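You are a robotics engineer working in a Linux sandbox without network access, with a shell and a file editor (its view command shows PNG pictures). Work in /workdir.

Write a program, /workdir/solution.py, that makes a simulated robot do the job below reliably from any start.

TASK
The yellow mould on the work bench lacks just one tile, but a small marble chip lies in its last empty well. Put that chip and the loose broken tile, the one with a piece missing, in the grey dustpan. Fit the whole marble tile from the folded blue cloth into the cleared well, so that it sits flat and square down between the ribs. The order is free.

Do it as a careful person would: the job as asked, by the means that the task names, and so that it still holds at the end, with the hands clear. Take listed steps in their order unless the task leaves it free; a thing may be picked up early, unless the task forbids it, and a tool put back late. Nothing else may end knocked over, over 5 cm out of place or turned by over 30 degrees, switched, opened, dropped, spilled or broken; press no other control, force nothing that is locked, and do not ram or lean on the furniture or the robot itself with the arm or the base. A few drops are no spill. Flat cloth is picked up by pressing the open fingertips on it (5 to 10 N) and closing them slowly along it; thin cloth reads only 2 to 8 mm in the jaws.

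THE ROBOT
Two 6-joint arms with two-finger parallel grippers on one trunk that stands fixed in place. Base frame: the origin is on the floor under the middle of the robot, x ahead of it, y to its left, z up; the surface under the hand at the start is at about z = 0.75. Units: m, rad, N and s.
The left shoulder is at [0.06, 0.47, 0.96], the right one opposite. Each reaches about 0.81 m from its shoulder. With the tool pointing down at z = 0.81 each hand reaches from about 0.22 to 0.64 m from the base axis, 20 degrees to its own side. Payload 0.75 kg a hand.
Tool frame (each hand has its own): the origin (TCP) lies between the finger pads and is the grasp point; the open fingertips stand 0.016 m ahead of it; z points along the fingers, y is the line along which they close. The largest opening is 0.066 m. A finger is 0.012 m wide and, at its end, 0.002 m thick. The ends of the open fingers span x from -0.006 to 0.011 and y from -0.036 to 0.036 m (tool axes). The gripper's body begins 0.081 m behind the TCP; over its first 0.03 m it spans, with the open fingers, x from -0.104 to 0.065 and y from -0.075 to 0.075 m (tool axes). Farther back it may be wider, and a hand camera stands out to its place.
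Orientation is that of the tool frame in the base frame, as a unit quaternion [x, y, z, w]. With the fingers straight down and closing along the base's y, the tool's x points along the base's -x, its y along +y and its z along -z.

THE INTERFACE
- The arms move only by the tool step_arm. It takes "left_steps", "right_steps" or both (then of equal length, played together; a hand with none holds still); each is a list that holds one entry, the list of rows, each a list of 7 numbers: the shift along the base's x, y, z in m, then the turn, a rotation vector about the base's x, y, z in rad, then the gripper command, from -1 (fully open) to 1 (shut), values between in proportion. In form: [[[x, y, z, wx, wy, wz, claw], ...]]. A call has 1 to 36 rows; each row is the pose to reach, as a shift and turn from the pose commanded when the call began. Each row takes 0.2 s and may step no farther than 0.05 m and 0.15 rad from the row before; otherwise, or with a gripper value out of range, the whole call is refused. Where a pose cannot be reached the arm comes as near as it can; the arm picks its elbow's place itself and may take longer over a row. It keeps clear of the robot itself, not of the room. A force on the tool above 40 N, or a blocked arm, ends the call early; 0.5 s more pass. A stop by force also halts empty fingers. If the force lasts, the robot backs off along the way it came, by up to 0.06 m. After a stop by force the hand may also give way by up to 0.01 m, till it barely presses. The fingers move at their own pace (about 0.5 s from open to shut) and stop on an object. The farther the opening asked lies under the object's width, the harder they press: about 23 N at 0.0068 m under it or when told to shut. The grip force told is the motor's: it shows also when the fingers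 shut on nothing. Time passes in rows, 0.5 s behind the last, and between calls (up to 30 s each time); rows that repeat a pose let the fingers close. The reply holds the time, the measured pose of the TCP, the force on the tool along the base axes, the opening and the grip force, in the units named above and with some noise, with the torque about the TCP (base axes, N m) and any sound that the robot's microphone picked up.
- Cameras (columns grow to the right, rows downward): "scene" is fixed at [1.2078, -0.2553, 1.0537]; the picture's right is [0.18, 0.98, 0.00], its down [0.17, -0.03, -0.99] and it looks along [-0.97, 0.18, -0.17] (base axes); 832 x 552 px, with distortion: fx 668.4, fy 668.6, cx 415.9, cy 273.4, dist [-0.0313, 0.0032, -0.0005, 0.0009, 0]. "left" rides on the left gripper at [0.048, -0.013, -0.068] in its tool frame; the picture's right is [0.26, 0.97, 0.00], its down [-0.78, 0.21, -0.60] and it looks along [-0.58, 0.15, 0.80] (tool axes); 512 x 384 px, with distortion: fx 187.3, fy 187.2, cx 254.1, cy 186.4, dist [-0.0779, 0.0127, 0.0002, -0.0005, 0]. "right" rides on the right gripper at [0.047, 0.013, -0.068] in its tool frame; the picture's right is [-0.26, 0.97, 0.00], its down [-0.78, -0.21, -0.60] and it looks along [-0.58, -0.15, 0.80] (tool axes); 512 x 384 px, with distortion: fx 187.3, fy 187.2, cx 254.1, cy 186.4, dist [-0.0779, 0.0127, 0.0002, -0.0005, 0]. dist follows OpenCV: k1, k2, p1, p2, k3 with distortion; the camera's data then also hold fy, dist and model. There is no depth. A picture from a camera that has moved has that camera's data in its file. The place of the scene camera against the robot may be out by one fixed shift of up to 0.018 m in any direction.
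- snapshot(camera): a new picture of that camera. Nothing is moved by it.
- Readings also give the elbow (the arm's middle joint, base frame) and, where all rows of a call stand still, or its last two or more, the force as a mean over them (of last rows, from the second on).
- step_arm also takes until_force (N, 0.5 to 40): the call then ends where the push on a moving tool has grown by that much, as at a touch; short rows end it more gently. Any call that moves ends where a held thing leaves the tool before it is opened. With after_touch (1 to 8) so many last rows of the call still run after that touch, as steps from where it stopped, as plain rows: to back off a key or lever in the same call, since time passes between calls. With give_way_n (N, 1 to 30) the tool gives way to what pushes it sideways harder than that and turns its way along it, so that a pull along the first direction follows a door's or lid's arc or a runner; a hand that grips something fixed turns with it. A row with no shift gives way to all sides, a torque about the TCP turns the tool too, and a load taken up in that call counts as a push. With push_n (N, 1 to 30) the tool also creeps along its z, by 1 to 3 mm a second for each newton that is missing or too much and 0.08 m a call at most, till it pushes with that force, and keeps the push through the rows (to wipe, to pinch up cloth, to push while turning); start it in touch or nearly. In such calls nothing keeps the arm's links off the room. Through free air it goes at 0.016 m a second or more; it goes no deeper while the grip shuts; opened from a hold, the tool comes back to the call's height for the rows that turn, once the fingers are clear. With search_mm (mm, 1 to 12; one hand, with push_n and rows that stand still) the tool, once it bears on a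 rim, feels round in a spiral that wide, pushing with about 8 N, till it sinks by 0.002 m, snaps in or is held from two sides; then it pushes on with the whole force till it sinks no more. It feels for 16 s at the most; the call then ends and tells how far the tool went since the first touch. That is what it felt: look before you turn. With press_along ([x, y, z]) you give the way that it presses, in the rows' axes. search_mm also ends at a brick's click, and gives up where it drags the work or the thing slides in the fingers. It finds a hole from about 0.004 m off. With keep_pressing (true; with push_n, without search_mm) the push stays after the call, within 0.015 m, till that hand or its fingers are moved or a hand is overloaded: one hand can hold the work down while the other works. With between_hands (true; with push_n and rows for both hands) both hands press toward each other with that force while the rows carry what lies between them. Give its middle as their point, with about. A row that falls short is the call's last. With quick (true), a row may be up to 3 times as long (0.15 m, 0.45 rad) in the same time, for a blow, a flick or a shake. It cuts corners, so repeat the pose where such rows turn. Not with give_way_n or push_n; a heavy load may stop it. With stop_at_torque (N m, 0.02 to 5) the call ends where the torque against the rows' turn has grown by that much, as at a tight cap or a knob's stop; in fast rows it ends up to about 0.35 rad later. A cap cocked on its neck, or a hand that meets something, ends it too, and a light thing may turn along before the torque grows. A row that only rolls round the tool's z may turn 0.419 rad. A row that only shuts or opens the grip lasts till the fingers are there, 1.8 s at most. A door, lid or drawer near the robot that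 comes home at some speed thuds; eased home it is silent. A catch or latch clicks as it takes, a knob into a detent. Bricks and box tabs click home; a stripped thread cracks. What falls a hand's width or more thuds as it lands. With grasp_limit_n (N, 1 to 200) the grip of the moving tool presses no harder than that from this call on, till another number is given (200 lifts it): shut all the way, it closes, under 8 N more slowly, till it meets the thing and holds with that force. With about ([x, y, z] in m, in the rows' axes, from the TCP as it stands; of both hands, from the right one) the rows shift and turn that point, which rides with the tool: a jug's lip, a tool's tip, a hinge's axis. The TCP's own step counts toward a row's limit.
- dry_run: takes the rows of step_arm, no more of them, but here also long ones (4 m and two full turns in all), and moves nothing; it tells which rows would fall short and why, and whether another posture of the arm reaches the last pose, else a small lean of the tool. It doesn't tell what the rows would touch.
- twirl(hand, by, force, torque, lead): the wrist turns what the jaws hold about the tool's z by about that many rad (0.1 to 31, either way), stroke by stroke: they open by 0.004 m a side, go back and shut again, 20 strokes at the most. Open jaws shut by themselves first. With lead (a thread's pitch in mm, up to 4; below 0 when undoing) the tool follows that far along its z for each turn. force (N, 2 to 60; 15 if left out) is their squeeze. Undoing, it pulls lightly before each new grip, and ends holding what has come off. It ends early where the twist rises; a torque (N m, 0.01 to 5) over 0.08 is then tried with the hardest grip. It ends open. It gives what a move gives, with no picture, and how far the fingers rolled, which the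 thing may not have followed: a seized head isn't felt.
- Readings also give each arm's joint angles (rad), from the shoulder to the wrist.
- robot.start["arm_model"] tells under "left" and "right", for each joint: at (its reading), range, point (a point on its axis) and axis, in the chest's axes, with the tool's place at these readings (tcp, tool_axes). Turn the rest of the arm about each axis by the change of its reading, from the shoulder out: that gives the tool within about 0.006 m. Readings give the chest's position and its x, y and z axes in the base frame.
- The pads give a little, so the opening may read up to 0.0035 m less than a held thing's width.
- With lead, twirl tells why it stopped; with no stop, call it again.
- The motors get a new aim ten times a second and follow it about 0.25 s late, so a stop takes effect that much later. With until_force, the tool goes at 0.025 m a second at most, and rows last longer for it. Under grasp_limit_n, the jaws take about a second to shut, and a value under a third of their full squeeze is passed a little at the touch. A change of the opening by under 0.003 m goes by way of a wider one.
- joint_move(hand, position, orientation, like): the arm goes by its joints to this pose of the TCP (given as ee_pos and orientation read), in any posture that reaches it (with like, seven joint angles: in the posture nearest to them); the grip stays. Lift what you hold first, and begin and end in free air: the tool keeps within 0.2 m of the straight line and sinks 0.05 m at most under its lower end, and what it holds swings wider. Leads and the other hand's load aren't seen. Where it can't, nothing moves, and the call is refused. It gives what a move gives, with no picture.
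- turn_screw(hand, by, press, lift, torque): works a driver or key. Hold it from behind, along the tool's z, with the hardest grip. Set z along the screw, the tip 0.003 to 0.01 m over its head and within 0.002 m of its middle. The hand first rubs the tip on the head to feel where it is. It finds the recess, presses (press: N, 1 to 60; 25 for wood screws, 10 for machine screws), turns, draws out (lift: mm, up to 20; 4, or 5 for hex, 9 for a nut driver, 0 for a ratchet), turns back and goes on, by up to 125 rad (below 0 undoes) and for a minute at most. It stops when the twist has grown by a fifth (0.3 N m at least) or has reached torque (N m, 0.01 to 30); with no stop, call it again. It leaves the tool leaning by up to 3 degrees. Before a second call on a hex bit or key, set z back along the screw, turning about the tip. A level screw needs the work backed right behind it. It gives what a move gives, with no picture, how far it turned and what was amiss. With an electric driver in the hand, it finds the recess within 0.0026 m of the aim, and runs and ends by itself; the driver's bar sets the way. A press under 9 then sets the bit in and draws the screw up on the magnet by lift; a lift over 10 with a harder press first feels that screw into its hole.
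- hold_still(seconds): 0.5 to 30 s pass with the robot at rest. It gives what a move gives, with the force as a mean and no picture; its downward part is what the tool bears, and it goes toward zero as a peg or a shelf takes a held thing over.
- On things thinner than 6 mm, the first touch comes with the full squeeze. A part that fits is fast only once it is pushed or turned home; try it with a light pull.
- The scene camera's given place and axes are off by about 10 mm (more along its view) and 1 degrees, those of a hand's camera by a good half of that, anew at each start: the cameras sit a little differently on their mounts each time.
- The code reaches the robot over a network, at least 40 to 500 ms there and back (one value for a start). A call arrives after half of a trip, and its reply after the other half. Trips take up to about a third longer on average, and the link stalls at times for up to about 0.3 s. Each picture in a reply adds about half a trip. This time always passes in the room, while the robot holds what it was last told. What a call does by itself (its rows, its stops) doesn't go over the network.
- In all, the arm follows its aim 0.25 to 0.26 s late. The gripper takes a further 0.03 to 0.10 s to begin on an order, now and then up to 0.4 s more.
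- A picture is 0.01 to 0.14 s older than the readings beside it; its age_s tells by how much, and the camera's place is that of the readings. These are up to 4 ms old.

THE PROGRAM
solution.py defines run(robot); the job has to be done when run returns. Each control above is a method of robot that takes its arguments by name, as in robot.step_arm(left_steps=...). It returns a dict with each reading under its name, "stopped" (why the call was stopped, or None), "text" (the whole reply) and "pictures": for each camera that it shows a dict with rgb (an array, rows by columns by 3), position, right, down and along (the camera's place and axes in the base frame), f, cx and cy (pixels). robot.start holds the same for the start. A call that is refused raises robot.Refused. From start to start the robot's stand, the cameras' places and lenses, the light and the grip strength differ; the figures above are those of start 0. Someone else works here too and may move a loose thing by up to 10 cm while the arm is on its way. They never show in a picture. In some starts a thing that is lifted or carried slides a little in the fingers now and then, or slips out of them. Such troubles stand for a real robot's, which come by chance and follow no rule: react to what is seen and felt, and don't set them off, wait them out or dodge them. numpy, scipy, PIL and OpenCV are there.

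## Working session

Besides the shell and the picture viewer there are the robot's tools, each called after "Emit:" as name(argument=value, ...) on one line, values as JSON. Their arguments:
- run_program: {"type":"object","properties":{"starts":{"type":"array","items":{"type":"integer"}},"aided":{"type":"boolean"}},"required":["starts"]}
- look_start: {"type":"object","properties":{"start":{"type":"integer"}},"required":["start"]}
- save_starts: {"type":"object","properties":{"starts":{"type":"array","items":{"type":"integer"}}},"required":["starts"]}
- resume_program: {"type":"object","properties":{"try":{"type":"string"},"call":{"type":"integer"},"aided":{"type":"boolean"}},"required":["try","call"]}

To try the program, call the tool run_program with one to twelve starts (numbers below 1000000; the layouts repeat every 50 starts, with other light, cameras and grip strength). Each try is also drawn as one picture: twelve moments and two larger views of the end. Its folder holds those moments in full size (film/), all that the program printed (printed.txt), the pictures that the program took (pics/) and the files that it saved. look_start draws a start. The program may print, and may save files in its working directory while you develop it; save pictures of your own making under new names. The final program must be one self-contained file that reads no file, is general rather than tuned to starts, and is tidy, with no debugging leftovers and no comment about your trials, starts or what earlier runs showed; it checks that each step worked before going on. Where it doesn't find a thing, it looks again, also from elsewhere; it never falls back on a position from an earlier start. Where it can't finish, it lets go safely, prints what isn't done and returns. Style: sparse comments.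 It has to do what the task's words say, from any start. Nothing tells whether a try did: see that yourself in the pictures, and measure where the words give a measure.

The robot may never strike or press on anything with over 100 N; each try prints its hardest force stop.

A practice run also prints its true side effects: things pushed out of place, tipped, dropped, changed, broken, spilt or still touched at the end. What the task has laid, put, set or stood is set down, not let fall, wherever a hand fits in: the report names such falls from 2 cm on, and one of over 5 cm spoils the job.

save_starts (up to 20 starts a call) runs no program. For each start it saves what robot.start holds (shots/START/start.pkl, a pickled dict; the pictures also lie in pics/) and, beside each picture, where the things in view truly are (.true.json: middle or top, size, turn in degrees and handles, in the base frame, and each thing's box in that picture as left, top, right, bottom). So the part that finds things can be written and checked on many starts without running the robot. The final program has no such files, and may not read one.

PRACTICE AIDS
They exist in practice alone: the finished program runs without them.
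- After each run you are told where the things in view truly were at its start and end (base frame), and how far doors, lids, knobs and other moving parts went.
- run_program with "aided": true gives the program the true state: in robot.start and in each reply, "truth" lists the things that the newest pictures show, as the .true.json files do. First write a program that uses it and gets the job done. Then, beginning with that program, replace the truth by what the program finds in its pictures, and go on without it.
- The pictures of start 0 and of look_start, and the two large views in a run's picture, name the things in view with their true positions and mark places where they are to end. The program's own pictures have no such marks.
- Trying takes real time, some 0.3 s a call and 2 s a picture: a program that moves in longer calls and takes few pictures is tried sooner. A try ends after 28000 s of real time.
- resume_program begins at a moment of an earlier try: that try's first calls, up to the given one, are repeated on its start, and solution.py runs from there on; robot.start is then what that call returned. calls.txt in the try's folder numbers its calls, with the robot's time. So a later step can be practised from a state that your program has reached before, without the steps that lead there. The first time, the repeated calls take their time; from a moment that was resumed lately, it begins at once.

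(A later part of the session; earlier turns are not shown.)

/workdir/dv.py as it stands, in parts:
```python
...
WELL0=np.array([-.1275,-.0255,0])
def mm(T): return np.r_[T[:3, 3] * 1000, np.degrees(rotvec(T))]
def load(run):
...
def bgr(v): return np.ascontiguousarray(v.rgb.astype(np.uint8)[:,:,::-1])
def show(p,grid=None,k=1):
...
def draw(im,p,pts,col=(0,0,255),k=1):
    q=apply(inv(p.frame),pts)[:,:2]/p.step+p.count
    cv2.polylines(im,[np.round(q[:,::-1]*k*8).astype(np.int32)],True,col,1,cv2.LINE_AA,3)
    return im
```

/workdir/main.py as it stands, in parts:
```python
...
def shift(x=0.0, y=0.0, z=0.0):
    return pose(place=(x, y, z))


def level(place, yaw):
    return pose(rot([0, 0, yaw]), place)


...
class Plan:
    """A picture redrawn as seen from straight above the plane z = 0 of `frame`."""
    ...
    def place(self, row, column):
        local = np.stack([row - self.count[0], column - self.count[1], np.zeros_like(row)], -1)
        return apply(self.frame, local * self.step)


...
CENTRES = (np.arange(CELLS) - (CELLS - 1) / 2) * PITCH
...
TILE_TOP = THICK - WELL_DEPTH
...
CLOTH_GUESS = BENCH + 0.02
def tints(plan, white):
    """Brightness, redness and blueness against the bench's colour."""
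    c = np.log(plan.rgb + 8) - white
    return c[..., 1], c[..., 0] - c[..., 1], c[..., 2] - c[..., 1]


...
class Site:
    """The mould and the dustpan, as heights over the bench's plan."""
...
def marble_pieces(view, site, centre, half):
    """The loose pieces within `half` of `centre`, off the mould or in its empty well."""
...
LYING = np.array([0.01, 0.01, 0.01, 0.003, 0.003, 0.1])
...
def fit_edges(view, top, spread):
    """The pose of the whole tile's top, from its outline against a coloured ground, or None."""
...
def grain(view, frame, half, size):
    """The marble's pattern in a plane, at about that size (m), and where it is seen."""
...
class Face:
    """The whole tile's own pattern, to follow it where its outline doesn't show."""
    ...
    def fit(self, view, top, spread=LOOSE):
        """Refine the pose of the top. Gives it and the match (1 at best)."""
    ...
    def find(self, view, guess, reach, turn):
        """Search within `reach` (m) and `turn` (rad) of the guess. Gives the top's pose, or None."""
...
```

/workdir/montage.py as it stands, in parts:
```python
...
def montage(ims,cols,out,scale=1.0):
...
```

View /workdir/start0/pics/000_scene.png

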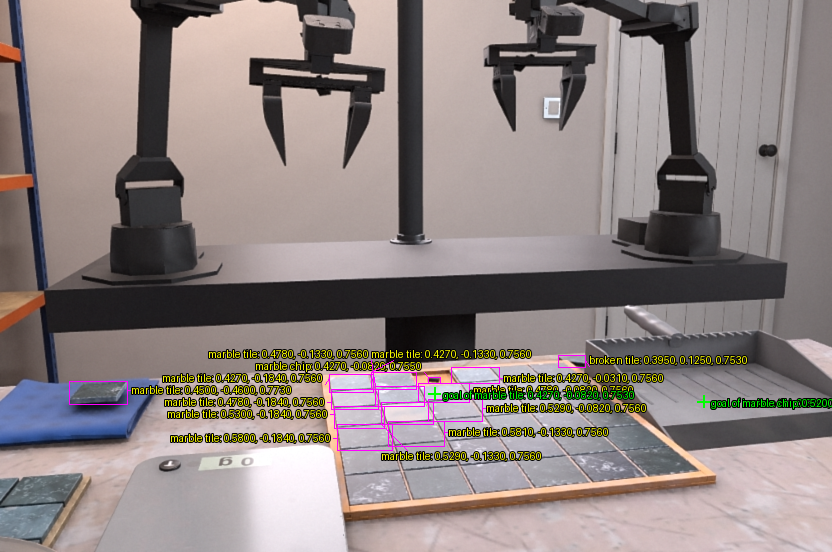

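```bash
cd /workdir && ls runs && ls runs/014_start3 && cat runs/014_start3/printed.txt | head -60; cat runs/014_start3/calls.txt | tail -30; cat montage.py; python3 -c "
import json
for s in range(6):
    t=json.load(open(f'shots/{s}/pics/000_scene.true.json'))
    print(s)
    for e in (t if isinstance(t,list) else t.get('things',t)):
        print('  ',e)
" | cut -c1-220 | head -50
```

```text
002_start1
003_start0
004_start0
004_start1
004_start2
004_start3
005_start0
005_start1
006_start0
006_start4
007_start0
007_start3
008_start0
008_start3
009_start0
009_start1
010_start0
010_start1
011_start2
011_start3
012_start2
013_start2
014_start3
015_start2
016_start2
016_start3
016_start4
016_start5
calls.txt
film
film.png
log.pkl
pics
printed.txt
solution.py
tile [-103.9 -402.7   17.7   -0.     0.    -0.1]
tile [-103.6 -402.8   17.4   -0.     0.1   -0.2]
touch: tips below top [5.9 3.9]
touch: tips below top [5.9 3.9]
grasp after 2 [ 0.6 -0.6  0.1 -0.1 -0.1 -0.1]
  seen [-0.3 -0.9  0.3  0.  -0.1  0.1]
  width 0.0469
  held [-0.6  0.   0.8 -0.2  0.6 -0.1] 0.9583966388113799
  hold changed [ 0.  -0.  -0.   0.1  0.1 -0. ] False
  hold changed [-0.  -0.   0.   0.3  0.1  0.1] False
0.15 0.0469  hold changed [ 0.1 -0.  -0.1 -0.1 -0.1  0.1] False
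0.3 0.0469  hold changed [-0.2  0.1  0.3  0.   0.1  0. ] False
0.45 0.0469  hold changed [-0.3  0.1  0.4  0.1  0.2  0.1] False
0.6 0.0469  hold changed [-0.1 -0.   0.1  0.2  0.1  0.1] False
0.75 0.037TROUBLE the tile is no longer in the jaws
87 149.0 s snapshot
88 150.9 s step_arm
89 151.0 s snapshot
90 152.4 s step_arm
91 152.6 s snapshot
92 154.0 s step_arm
93 156.2 s step_arm
94 157.9 s step_arm
95 160.0 s step_arm
96 161.6 s step_arm
97 163.1 s step_arm
98 164.3 s step_arm
99 164.5 s snapshot
100 166.1 s step_arm
101 167.8 s step_arm
102 167.9 s snapshot
103 173.9 s hold_still
104 174.0 s snapshot
105 179.9 s hold_still
106 180.1 s snapshot
107 182.3 s step_arm
108 182.4 s snapshot
109 184.6 s step_arm
110 184.8 s snapshot
111 187.0 s step_arm
112 187.2 s snapshot
113 189.3 s step_arm
114 189.5 s snapshot
115 191.7 s step_arm
116 191.8 s snapshot
import sys,cv2,numpy as np
def montage(ims,cols,out,scale=1.0):
    ims=[cv2.resize(i,None,fx=scale,fy=scale,interpolation=cv2.INTER_AREA if scale<1 else cv2.INTER_CUBIC) if scale!=1 else i for i in ims]
    h=max(i.shape[0] for i in ims); w=max(i.shape[1] for i in ims)
    rows=(len(ims)+cols-1)//cols
    M=np.zeros((rows*h,cols*w,3),np.uint8)
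    for k,i in enumerate(ims):
        if i.ndim==2: i=cv2.cvtColor(i,cv2.COLOR_GRAY2BGR)
        r,c=divmod(k,cols); M[r*h:r*h+i.shape[0],c*w:c*w+i.shape[1]]=i
    cv2.imwrite(out,M)
0
   {'name': 'broken tile', 'centre': [0.395, 0.125, 0.753], 'size': [0.048, 0.048, 0.006], 'yaw': -90.0, 'tilt': 0, 'foot_top_z': [0.75, 0.756], 'box': [558, 355, 585, 367]}
   {'name': 'dustpan', 'top': [0.52, 0.23, 0.755], 'size': [0.143, 0.202], 'yaw': 0.0}
   {'name': 'marble chip', 'centre': [0.427, -0.082, 0.755], 'size': [0.016, 0.01, 0.005], 'yaw': -90.0, 'tilt': 0, 'foot_top_z': [0.753, 0.758], 'box': [428, 377, 440, 383]}
   {'name': 'marble tile', 'centre': [0.45, -0.46, 0.773], 'size': [0.048, 0.048, 0.006], 'yaw': -90.0, 'tilt': 0, 'foot_top_z': [0.77, 0.776], 'box': [69, 381, 127, 404]}
   {'name': 'first row third well', 'top': [0.427, -0.082, 0.753], 'size': [0.049, 0.049], 'yaw': 90.0}
   {'name': 'marble tile', 'centre': [0.427, -0.184, 0.756], 'size': [0.048, 0.048, 0.006], 'yaw': -90.0, 'tilt': 0, 'foot_top_z': [0.753, 0.759], 'box': [329, 374, 373, 392]}
   {'name': 'marble tile', 'centre': [0.478, -0.184, 0.756], 'size': [0.048, 0.048, 0.006], 'yaw': -90.0, 'tilt': 0, 'foot_top_z': [0.753, 0.759], 'box': [331, 389, 378, 409]}
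   {'name': 'marble tile', 'centre': [0.427, -0.133, 0.756], 'size': [0.048, 0.048, 0.006], 'yaw': -90.0, 'tilt': 0, 'foot_top_z': [0.753, 0.759], 'box': [371, 372, 416, 389]}
   {'name': 'marble tile', 'centre': [0.478, -0.133, 0.756], 'size': [0.048, 0.048, 0.006], 'yaw': 180.0, 'tilt': 0, 'foot_top_z': [0.753, 0.759], 'box': [375, 386, 424, 406]}
   {'name': 'marble tile', 'centre': [0.53, -0.184, 0.756], 'size': [0.048, 0.048, 0.006], 'yaw': 180.0, 'tilt': 0, 'foot_top_z': [0.753, 0.759], 'box': [334, 406, 384, 428]}
   {'name': 'marble tile', 'centre': [0.529, -0.133, 0.756], 'size': [0.048, 0.048, 0.006], 'yaw': -90.0, 'tilt': 0, 'foot_top_z': [0.753, 0.759], 'box': [381, 402, 433, 424]}
   {'name': 'marble tile', 'centre': [0.478, -0.082, 0.756], 'size': [0.048, 0.048, 0.006], 'yaw': -90.0, 'tilt': 0, 'foot_top_z': [0.753, 0.759], 'box': [418, 383, 469, 402]}
   {'name': 'marble tile', 'centre': [0.58, -0.184, 0.756], 'size': [0.048, 0.048, 0.006], 'yaw': 180.0, 'tilt': 0, 'foot_top_z': [0.753, 0.759], 'box': [337, 424, 392, 450]}
   {'name': 'marble tile', 'centre': [0.427, -0.031, 0.756], 'size': [0.048, 0.048, 0.006], 'yaw': -90.0, 'tilt': 0, 'foot_top_z': [0.753, 0.759], 'box': [451, 367, 499, 383]}
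   {'name': 'marble tile', 'centre': [0.529, -0.082, 0.756], 'size': [0.048, 0.048, 0.006], 'yaw': -90.0, 'tilt': 0, 'foot_top_z': [0.753, 0.759], 'box': [428, 399, 482, 421]}
   {'name': 'marble tile', 'centre': [0.581, -0.133, 0.756], 'size': [0.048, 0.048, 0.006], 'yaw': 90.0, 'tilt': 0, 'foot_top_z': [0.753, 0.759], 'box': [388, 421, 444, 446]}
1
   {'name': 'broken tile', 'centre': [0.295, 0.225, 0.753], 'size': [0.048, 0.048, 0.006], 'yaw': -90.0, 'tilt': 0, 'foot_top_z': [0.75, 0.756], 'box': [518, 311, 547, 330]}
   {'name': 'dustpan', 'top': [0.42, 0.33, 0.755], 'size': [0.143, 0.202], 'yaw': 0.0}
   {'name': 'marble chip', 'centre': [0.328, 0.018, 0.755], 'size': [0.016, 0.01, 0.005], 'yaw': -90.0, 'tilt': 0, 'foot_top_z': [0.753, 0.758], 'box': [420, 338, 428, 344]}
   {'name': 'marble tile', 'centre': [0.35, -0.36, 0.773], 'size': [0.048, 0.048, 0.006], 'yaw': -90.0, 'tilt': 0, 'foot_top_z': [0.77, 0.776], 'box': [200, 342, 231, 367]}
   {'name': 'first row third well', 'top': [0.328, 0.018, 0.753], 'size': [0.049, 0.049], 'yaw': 90.0}
   {'name': 'dustpan', 'centre': [0.382, 0.33, 0.782], 'size': [0.343, 0.245, 0.064], 'yaw': 0.0, 'tilt': 0, 'foot_top_z': [0.75, 0.814], 'handles': [[0.264, 0.33, 0.799]], 'box': [526, 277, 687, 455]}
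   {'name': 'marble tile', 'centre': [0.378, 0.171, 0.756], 'size': [0.048, 0.048, 0.006], 'yaw': 90.0, 'tilt': 0, 'foot_top_z': [0.753, 0.759], 'box': [495, 349, 525, 374]}
   {'name': 'marble tile', 'centre': [0.43, 0.171, 0.756], 'size': [0.048, 0.048, 0.006], 'yaw': 0.0, 'tilt': 0, 'foot_top_z': [0.753, 0.759], 'box': [498, 374, 528, 400]}
   {'name': 'marble tile', 'centre': [0.327, 0.171, 0.756], 'size': [0.048, 0.048, 0.006], 'yaw': 180.0, 'tilt': 0, 'foot_top_z': [0.753, 0.759], 'box': [492, 325, 521, 349]}
   {'name': 'marble tile', 'centre': [0.327, -0.084, 0.756], 'size': [0.048, 0.048, 0.006], 'yaw': -90.0, 'tilt': 0, 'foot_top_z': [0.753, 0.759], 'box': [356, 330, 382, 354]}
   {'name': 'marble tile', 'centre': [0.48, 0.171, 0.756], 'size': [0.048, 0.048, 0.006], 'yaw': 180.0, 'tilt': 0, 'foot_top_z': [0.753, 0.759], 'box': [501, 400, 532, 428]}
   {'name': 'marble tile', 'centre': [0.378, -0.084, 0.756], 'size': [0.048, 0.048, 0.006], 'yaw': -90.0, 'tilt': 0, 'foot_top_z': [0.753, 0.759], 'box': [355, 354, 382, 380]}
   {'name': 'marble tile', 'centre': [0.327, -0.033, 0.756], 'size': [0.048, 0.048, 0.006], 'yaw': -90.0, 'tilt': 0, 'foot_top_z': [0.753, 0.759], 'box': [383, 330, 410, 353]}
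   {'name': 'marble tile', 'centre': [0.379, -0.033, 0.756], 'size': [0.048, 0.048, 0.006], 'yaw': 180.0, 'tilt': 0, 'foot_top_z': [0.753, 0.759], 'box': [384, 353, 411, 378]}
   {'name': 'marble tile', 'centre': [0.43, -0.084, 0.756], 'size': [0.048, 0.048, 0.006], 'yaw': 180.0, 'tilt': 0, 'foot_top_z': [0.753, 0.759], 'box': [355, 380, 383, 406]}
   {'name': 'marble tile', 'centre': [0.379, 0.12, 0.756], 'size': [0.048, 0.048, 0.006], 'yaw': 90.0, 'tilt': 0, 'foot_top_z': [0.753, 0.759], 'box': [467, 350, 496, 376]}
2
   {'name': 'broken tile', 'centre': [0.295, 0.175, 0.753], 'size': [0.048, 0.048, 0.006], 'yaw': -90.0, 'tilt': 0, 'foot_top_z': [0.75, 0.756], 'box': [543, 317, 579, 334]}
   {'name': 'dustpan', 'top': [0.42, 0.28, 0.755], 'size': [0.143, 0.202], 'yaw': 0.0}
   {'name': 'marble chip', 'centre': [0.327, -0.032, 0.755], 'size': [0.016, 0.01, 0.005], 'yaw': -90.0, 'tilt': 0, 'foot_top_z': [0.753, 0.758], 'box': [443, 364, 453, 372]}
   {'name': 'marble tile', 'centre': [0.35, -0.41, 0.773], 'size': [0.048, 0.048, 0.006], 'yaw': -90.0, 'tilt': 0, 'foot_top_z': [0.77, 0.776], 'box': [92, 423, 150, 467]}
   {'name': 'first row third well', 'top': [0.327, -0.032, 0.753], 'size': [0.049, 0.049], 'yaw': 90.0}
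   {'name': 'marble tile', 'centre': [0.327, 0.121, 0.756], 'size': [0.048, 0.048, 0.006], 'yaw': 180.0, 'tilt': 0, 'foot_top_z': [0.753, 0.759], 'box': [524, 331, 575, 355]}
   {'name': 'marble tile', 'centre': [0.378, 0.121, 0.756], 'size': [0.048, 0.048, 0.006], 'yaw': 90.0, 'tilt': 0, 'foot_top_z': [0.753, 0.759], 'box': [547, 347, 601, 373]}
   {'name': 'marble tile', 'centre': [0.327, 0.07, 0.756], 'size': [0.048, 0.048, 0.006], 'yaw': 90.0, 'tilt': 0, 'foot_top_z': [0.753, 0.759], 'box': [492, 338, 543, 363]}
   {'name': 'marble tile', 'centre': [0.379, 0.07, 0.756], 'size': [0.048, 0.048, 0.006], 'yaw': 90.0, 'tilt': 0, 'foot_top_z': [0.753, 0.759], 'box': [513, 356, 568, 382]}
   {'name': 'marble tile', 'centre': [0.43, 0.121, 0.756], 'size': [0.048, 0.048, 0.006], 'yaw': 0.0, 'tilt': 0, 'foot_top_z': [0.753, 0.759], 'box': [572, 366, 630, 394]}
   {'name': 'marble tile', 'centre': [0.328, 0.019, 0.756], 'size': [0.048, 0.048, 0.006], 'yaw': -90.0, 'tilt': 0, 'foot_top_z': [0.753, 0.759], 'box': [458, 346, 510, 372]}
   {'name': 'marble tile', 'centre': [0.43, 0.07, 0.756], 'size': [0.048, 0.048, 0.006], 'yaw': 180.0, 'tilt': 0, 'foot_top_z': [0.753, 0.759], 'box': [537, 374, 596, 405]}
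   {'name': 'marble tile', 'centre': [0.378, 0.019, 0.756], 'size': [0.048, 0.048, 0.006], 'yaw': 180.0, 'tilt': 0, 'foot_top_z': [0.753, 0.759], 'box': [478, 363, 533, 393]}
   {'name': 'marble tile', 'centre': [0.48, 0.121, 0.756], 'size': [0.048, 0.048, 0.006], 'yaw': 180.0, 'tilt': 0, 'foot_top_z': [0.753, 0.759], 'box': [600, 385, 661, 417]}
   {'name': 'dustpan', 'centre': [0.382, 0.28, 0.782], 'size': [0.343, 0.245, 0.064], 'yaw': 0.0, 'tilt': 0, 'foot_top_z': [0.75, 0.814], 'handles': [[0.264, 0.28, 0.799]], 'box': [576, 261, 842, 431]}
```

```bash
cd /workdir && cat > t26.py <<'E'
from dv import *
V=load('014_start3')
print(len(V))
ims=[bgr(v) for v in (V[3],V[4],V[6],V[-7],V[-2],V[-1])]
montage(ims,3,'tmp/a.png')
V=load('011_start3')
print(len(V),[v.side[0] for v in V])
ims=[bgr(v) for v in V[:20]]
montage(ims,5,'tmp/b.png',0.7)
E
python3 t26.py
```

```text
17
27 ['l', 'l', 'l', 'l', 'l', 'l', 'l', 'l', 'l', 'l', 'l', 'l', 'l', 'l', 'l', 'l', 'l', 'l', 'l', 'l', 'l', 'r', 'r', 'r', 'r', 'r', 'r']
```

View /workdir/tmp/a.png

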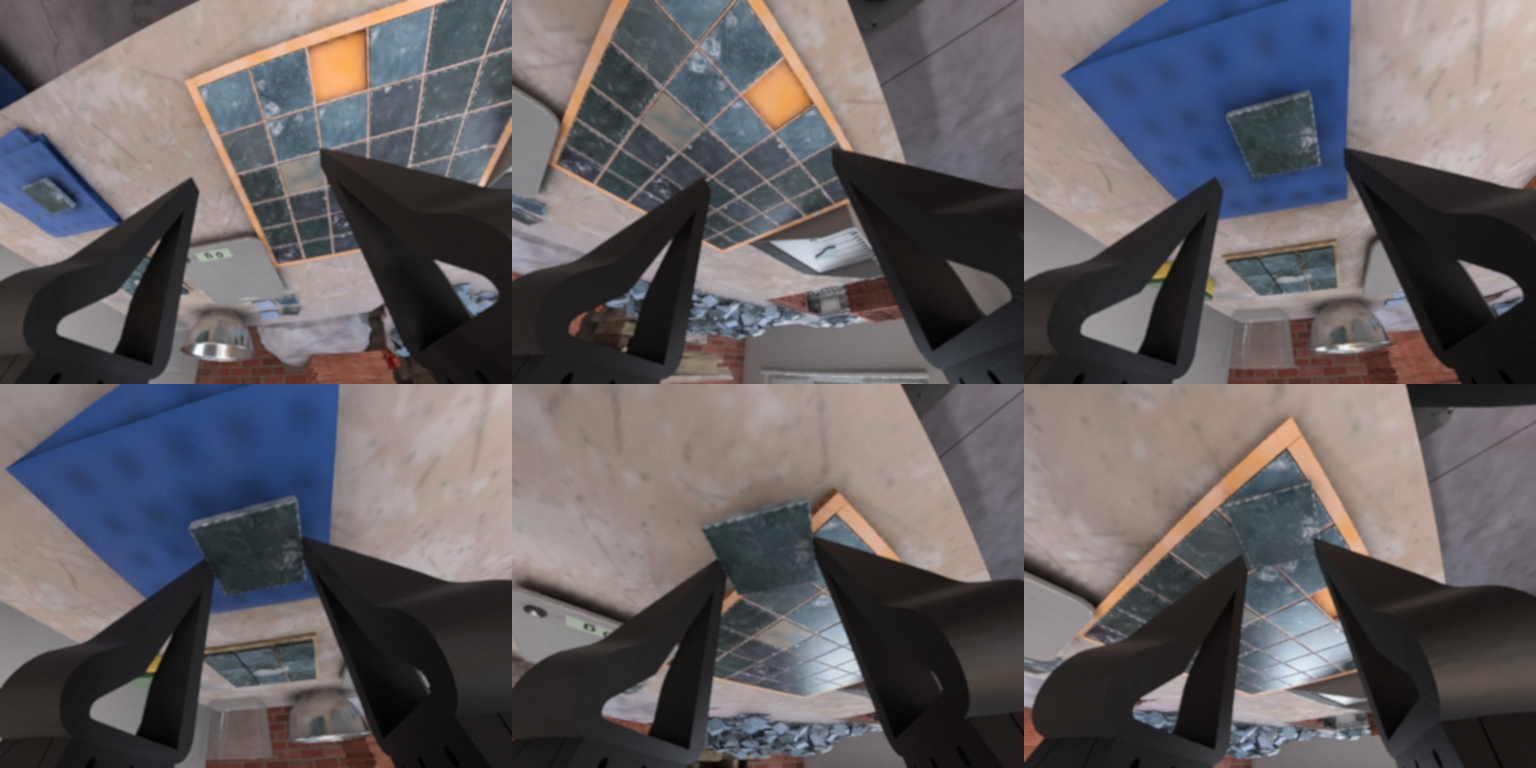

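View /workdir/tmp/b.png

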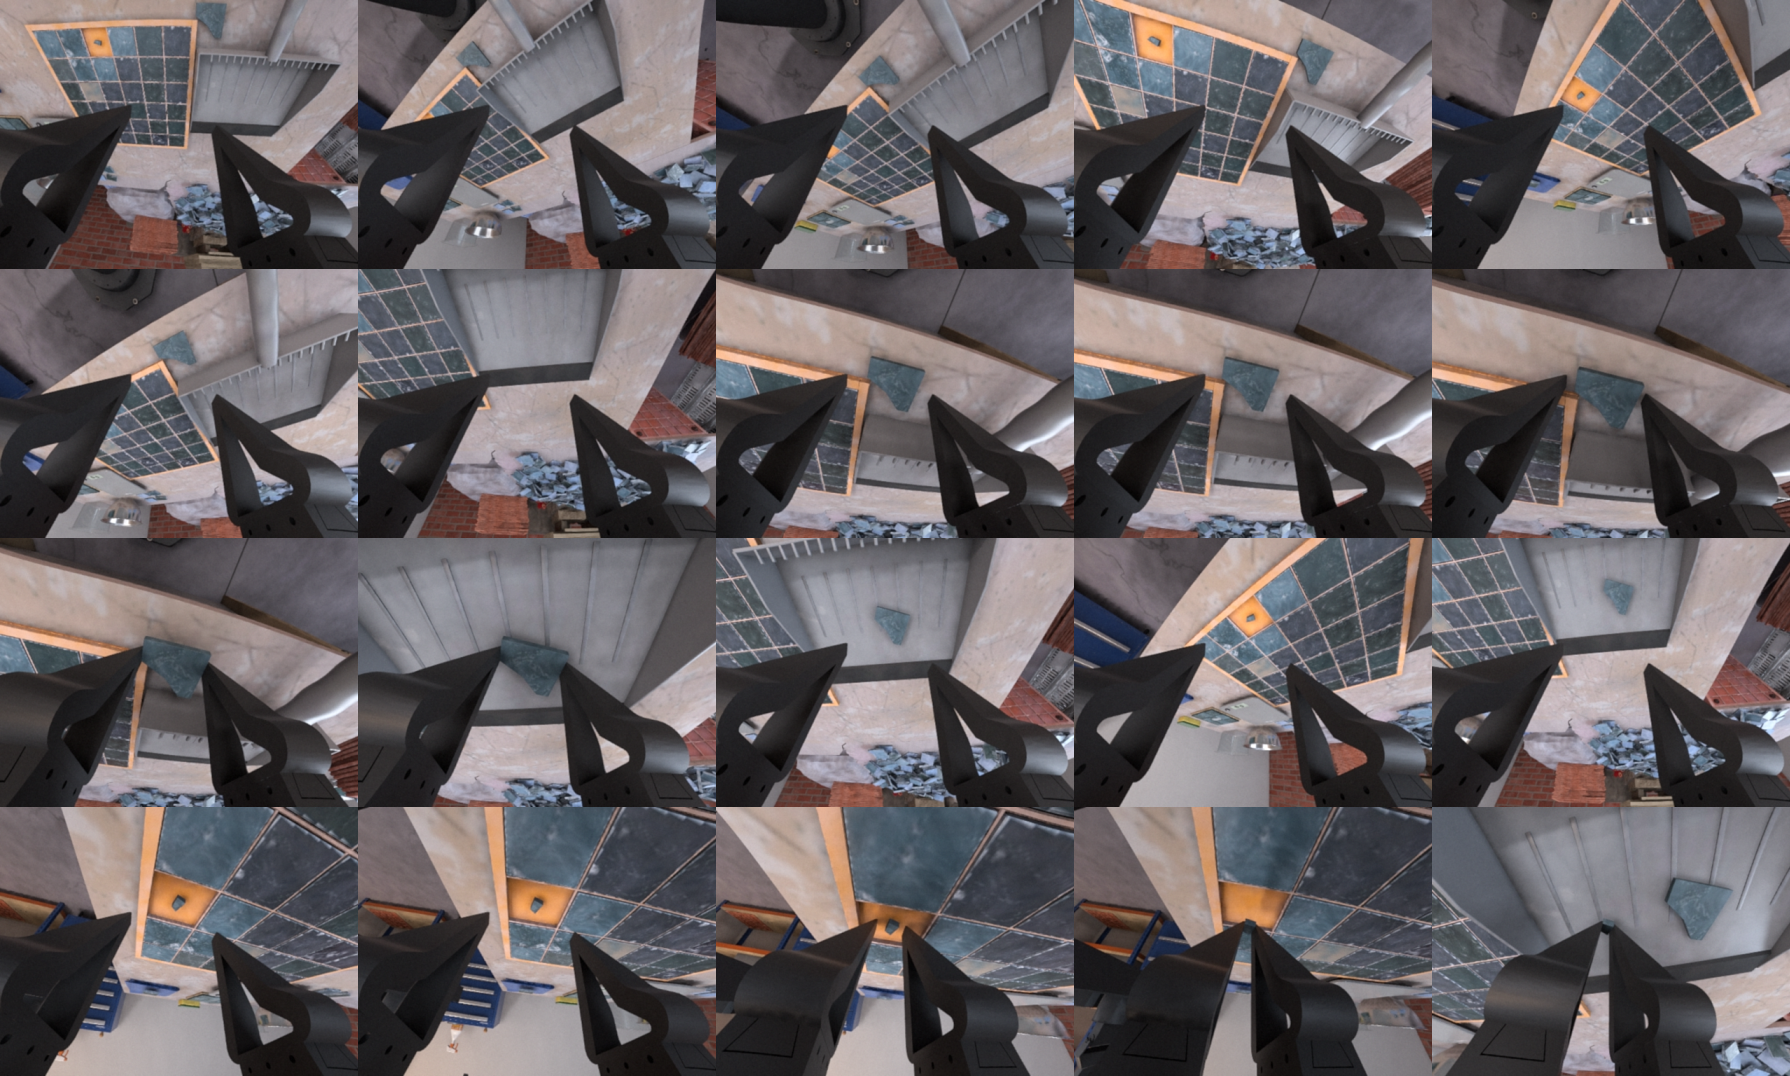

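```bash
cd /workdir && cat > t27.py <<'E'
from dv import *
ims=[]
for run in ('014_start3','016_start4','016_start5'):
    V=[v for v in load(run) if v.side=='right']
    for k in (1,2,5):
        v=V[k]
        p=Plan(v,shift(-0.1,-0.4,CLOTH_GUESS),0.2,0.002)
        blue=((tints(p,v.white)[2]>0.3)&p.seen).astype(np.uint8)
        blue=cv2.morphologyEx(blue,cv2.MORPH_OPEN,np.ones((5,5)))
        c=max(cv2.findContours(blue,cv2.RETR_EXTERNAL,cv2.CHAIN_APPROX_NONE)[0],key=cv2.contourArea)
        pts=p.place(c[:,0,1],c[:,0,0])
        r=cv2.minAreaRect((pts[:,:2]*1000).astype(np.float32))
        print(run,k,np.round(v.T[:3,3]*1000),cv2.contourArea(c)*4,np.round(cv2.boxPoints(r)).tolist())
        im=show(p,0.05,2); draw(im,p,np.c_[cv2.boxPoints(r)/1000,[CLOTH_GUESS]*4],k=2); ims.append(im)
montage(ims,3,'tmp/a.png')
# does the pattern repeat?
V=load('014_start3'); site=Site(WELL0)
v=V[7]; pc=[p for p in marble_pieces(v,site,(-.105,-.4),0.07) if p.kind=='tile'][0]
top=fit_edges(v,pc.box,LYING); face=Face(v,top)
v=V[4]
known=face.patterns[0.001][0]
for x in CENTRES[:4]:
    row=[]
    for y in CENTRES[:5]:
        best=-1
        for q in range(4):
            pat,pl=grain(v,level((x,y,TILE_TOP),q*np.pi/2),0.024,0.001)
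            best=max(best,cv2.matchTemplate(pat,known,cv2.TM_CCOEFF_NORMED).max())
        row.append(round(float(best),2))
    print(row)
t=time.time(); T=face.find(V[-1],level((-0.12,-0.11,0.007),0),0.04,np.pi); print(None if T is None else (mm(T),face.fit(V[-1],T)[1]),time.time()-t, V[-1].on_mould)
E
python3 t27.py
```

```text
014_start3 1 [-122. -297.  275.] 8172.0 [[-136.0, -502.0], [-28.0, -502.0], [-28.0, -352.0], [-136.0, -352.0]]
014_start3 2 [-188. -233.  211.] 5040.0 [[-142.0, -422.0], [-33.0, -424.0], [-31.0, -346.0], [-140.0, -344.0]]
014_start3 5 [-156. -397.  205.] 21360.0 [[-184.0, -506.0], [-30.0, -506.0], [-30.0, -356.0], [-184.0, -356.0]]
016_start4 1 [-127. -292.  278.] 9692.0 [[-144.0, -502.0], [-28.0, -502.0], [-28.0, -352.0], [-144.0, -352.0]]
016_start4 2 [-194. -229.  215.] 5204.0 [[-148.0, -420.0], [-33.0, -423.0], [-31.0, -346.0], [-146.0, -344.0]]
016_start4 5 [-151. -386.  210.] 21692.0 [[-184.0, -354.0], [-184.0, -506.0], [-30.0, -506.0], [-30.0, -354.0]]
016_start5 1 [-110. -297.  274.] 6604.0 [[-125.0, -488.0], [-28.0, -490.0], [-25.0, -353.0], [-122.0, -351.0]]
016_start5 2 [-174. -234.  210.] 3788.0 [[-116.0, -412.0], [-32.0, -412.0], [-32.0, -346.0], [-116.0, -346.0]]
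016_start5 5 [-142. -404.  205.] 20910.0 [[-180.0, -506.0], [-31.0, -509.0], [-27.0, -357.0], [-176.0, -354.0]]
[0.33, 0.17, 0.07, 0.15, 0.12]
[0.15, 0.15, 0.13, 0.11, 0.12]
[0.19, 0.16, 0.12, 0.13, 0.18]
[0.18, 0.11, 0.11, 0.17, 0.14]
(array([-122.1, -119.8,    6.2,   -0.3,   -0.8,   67. ]), np.float64(0.9464194302212403)) 0.6746833324432373 True
```

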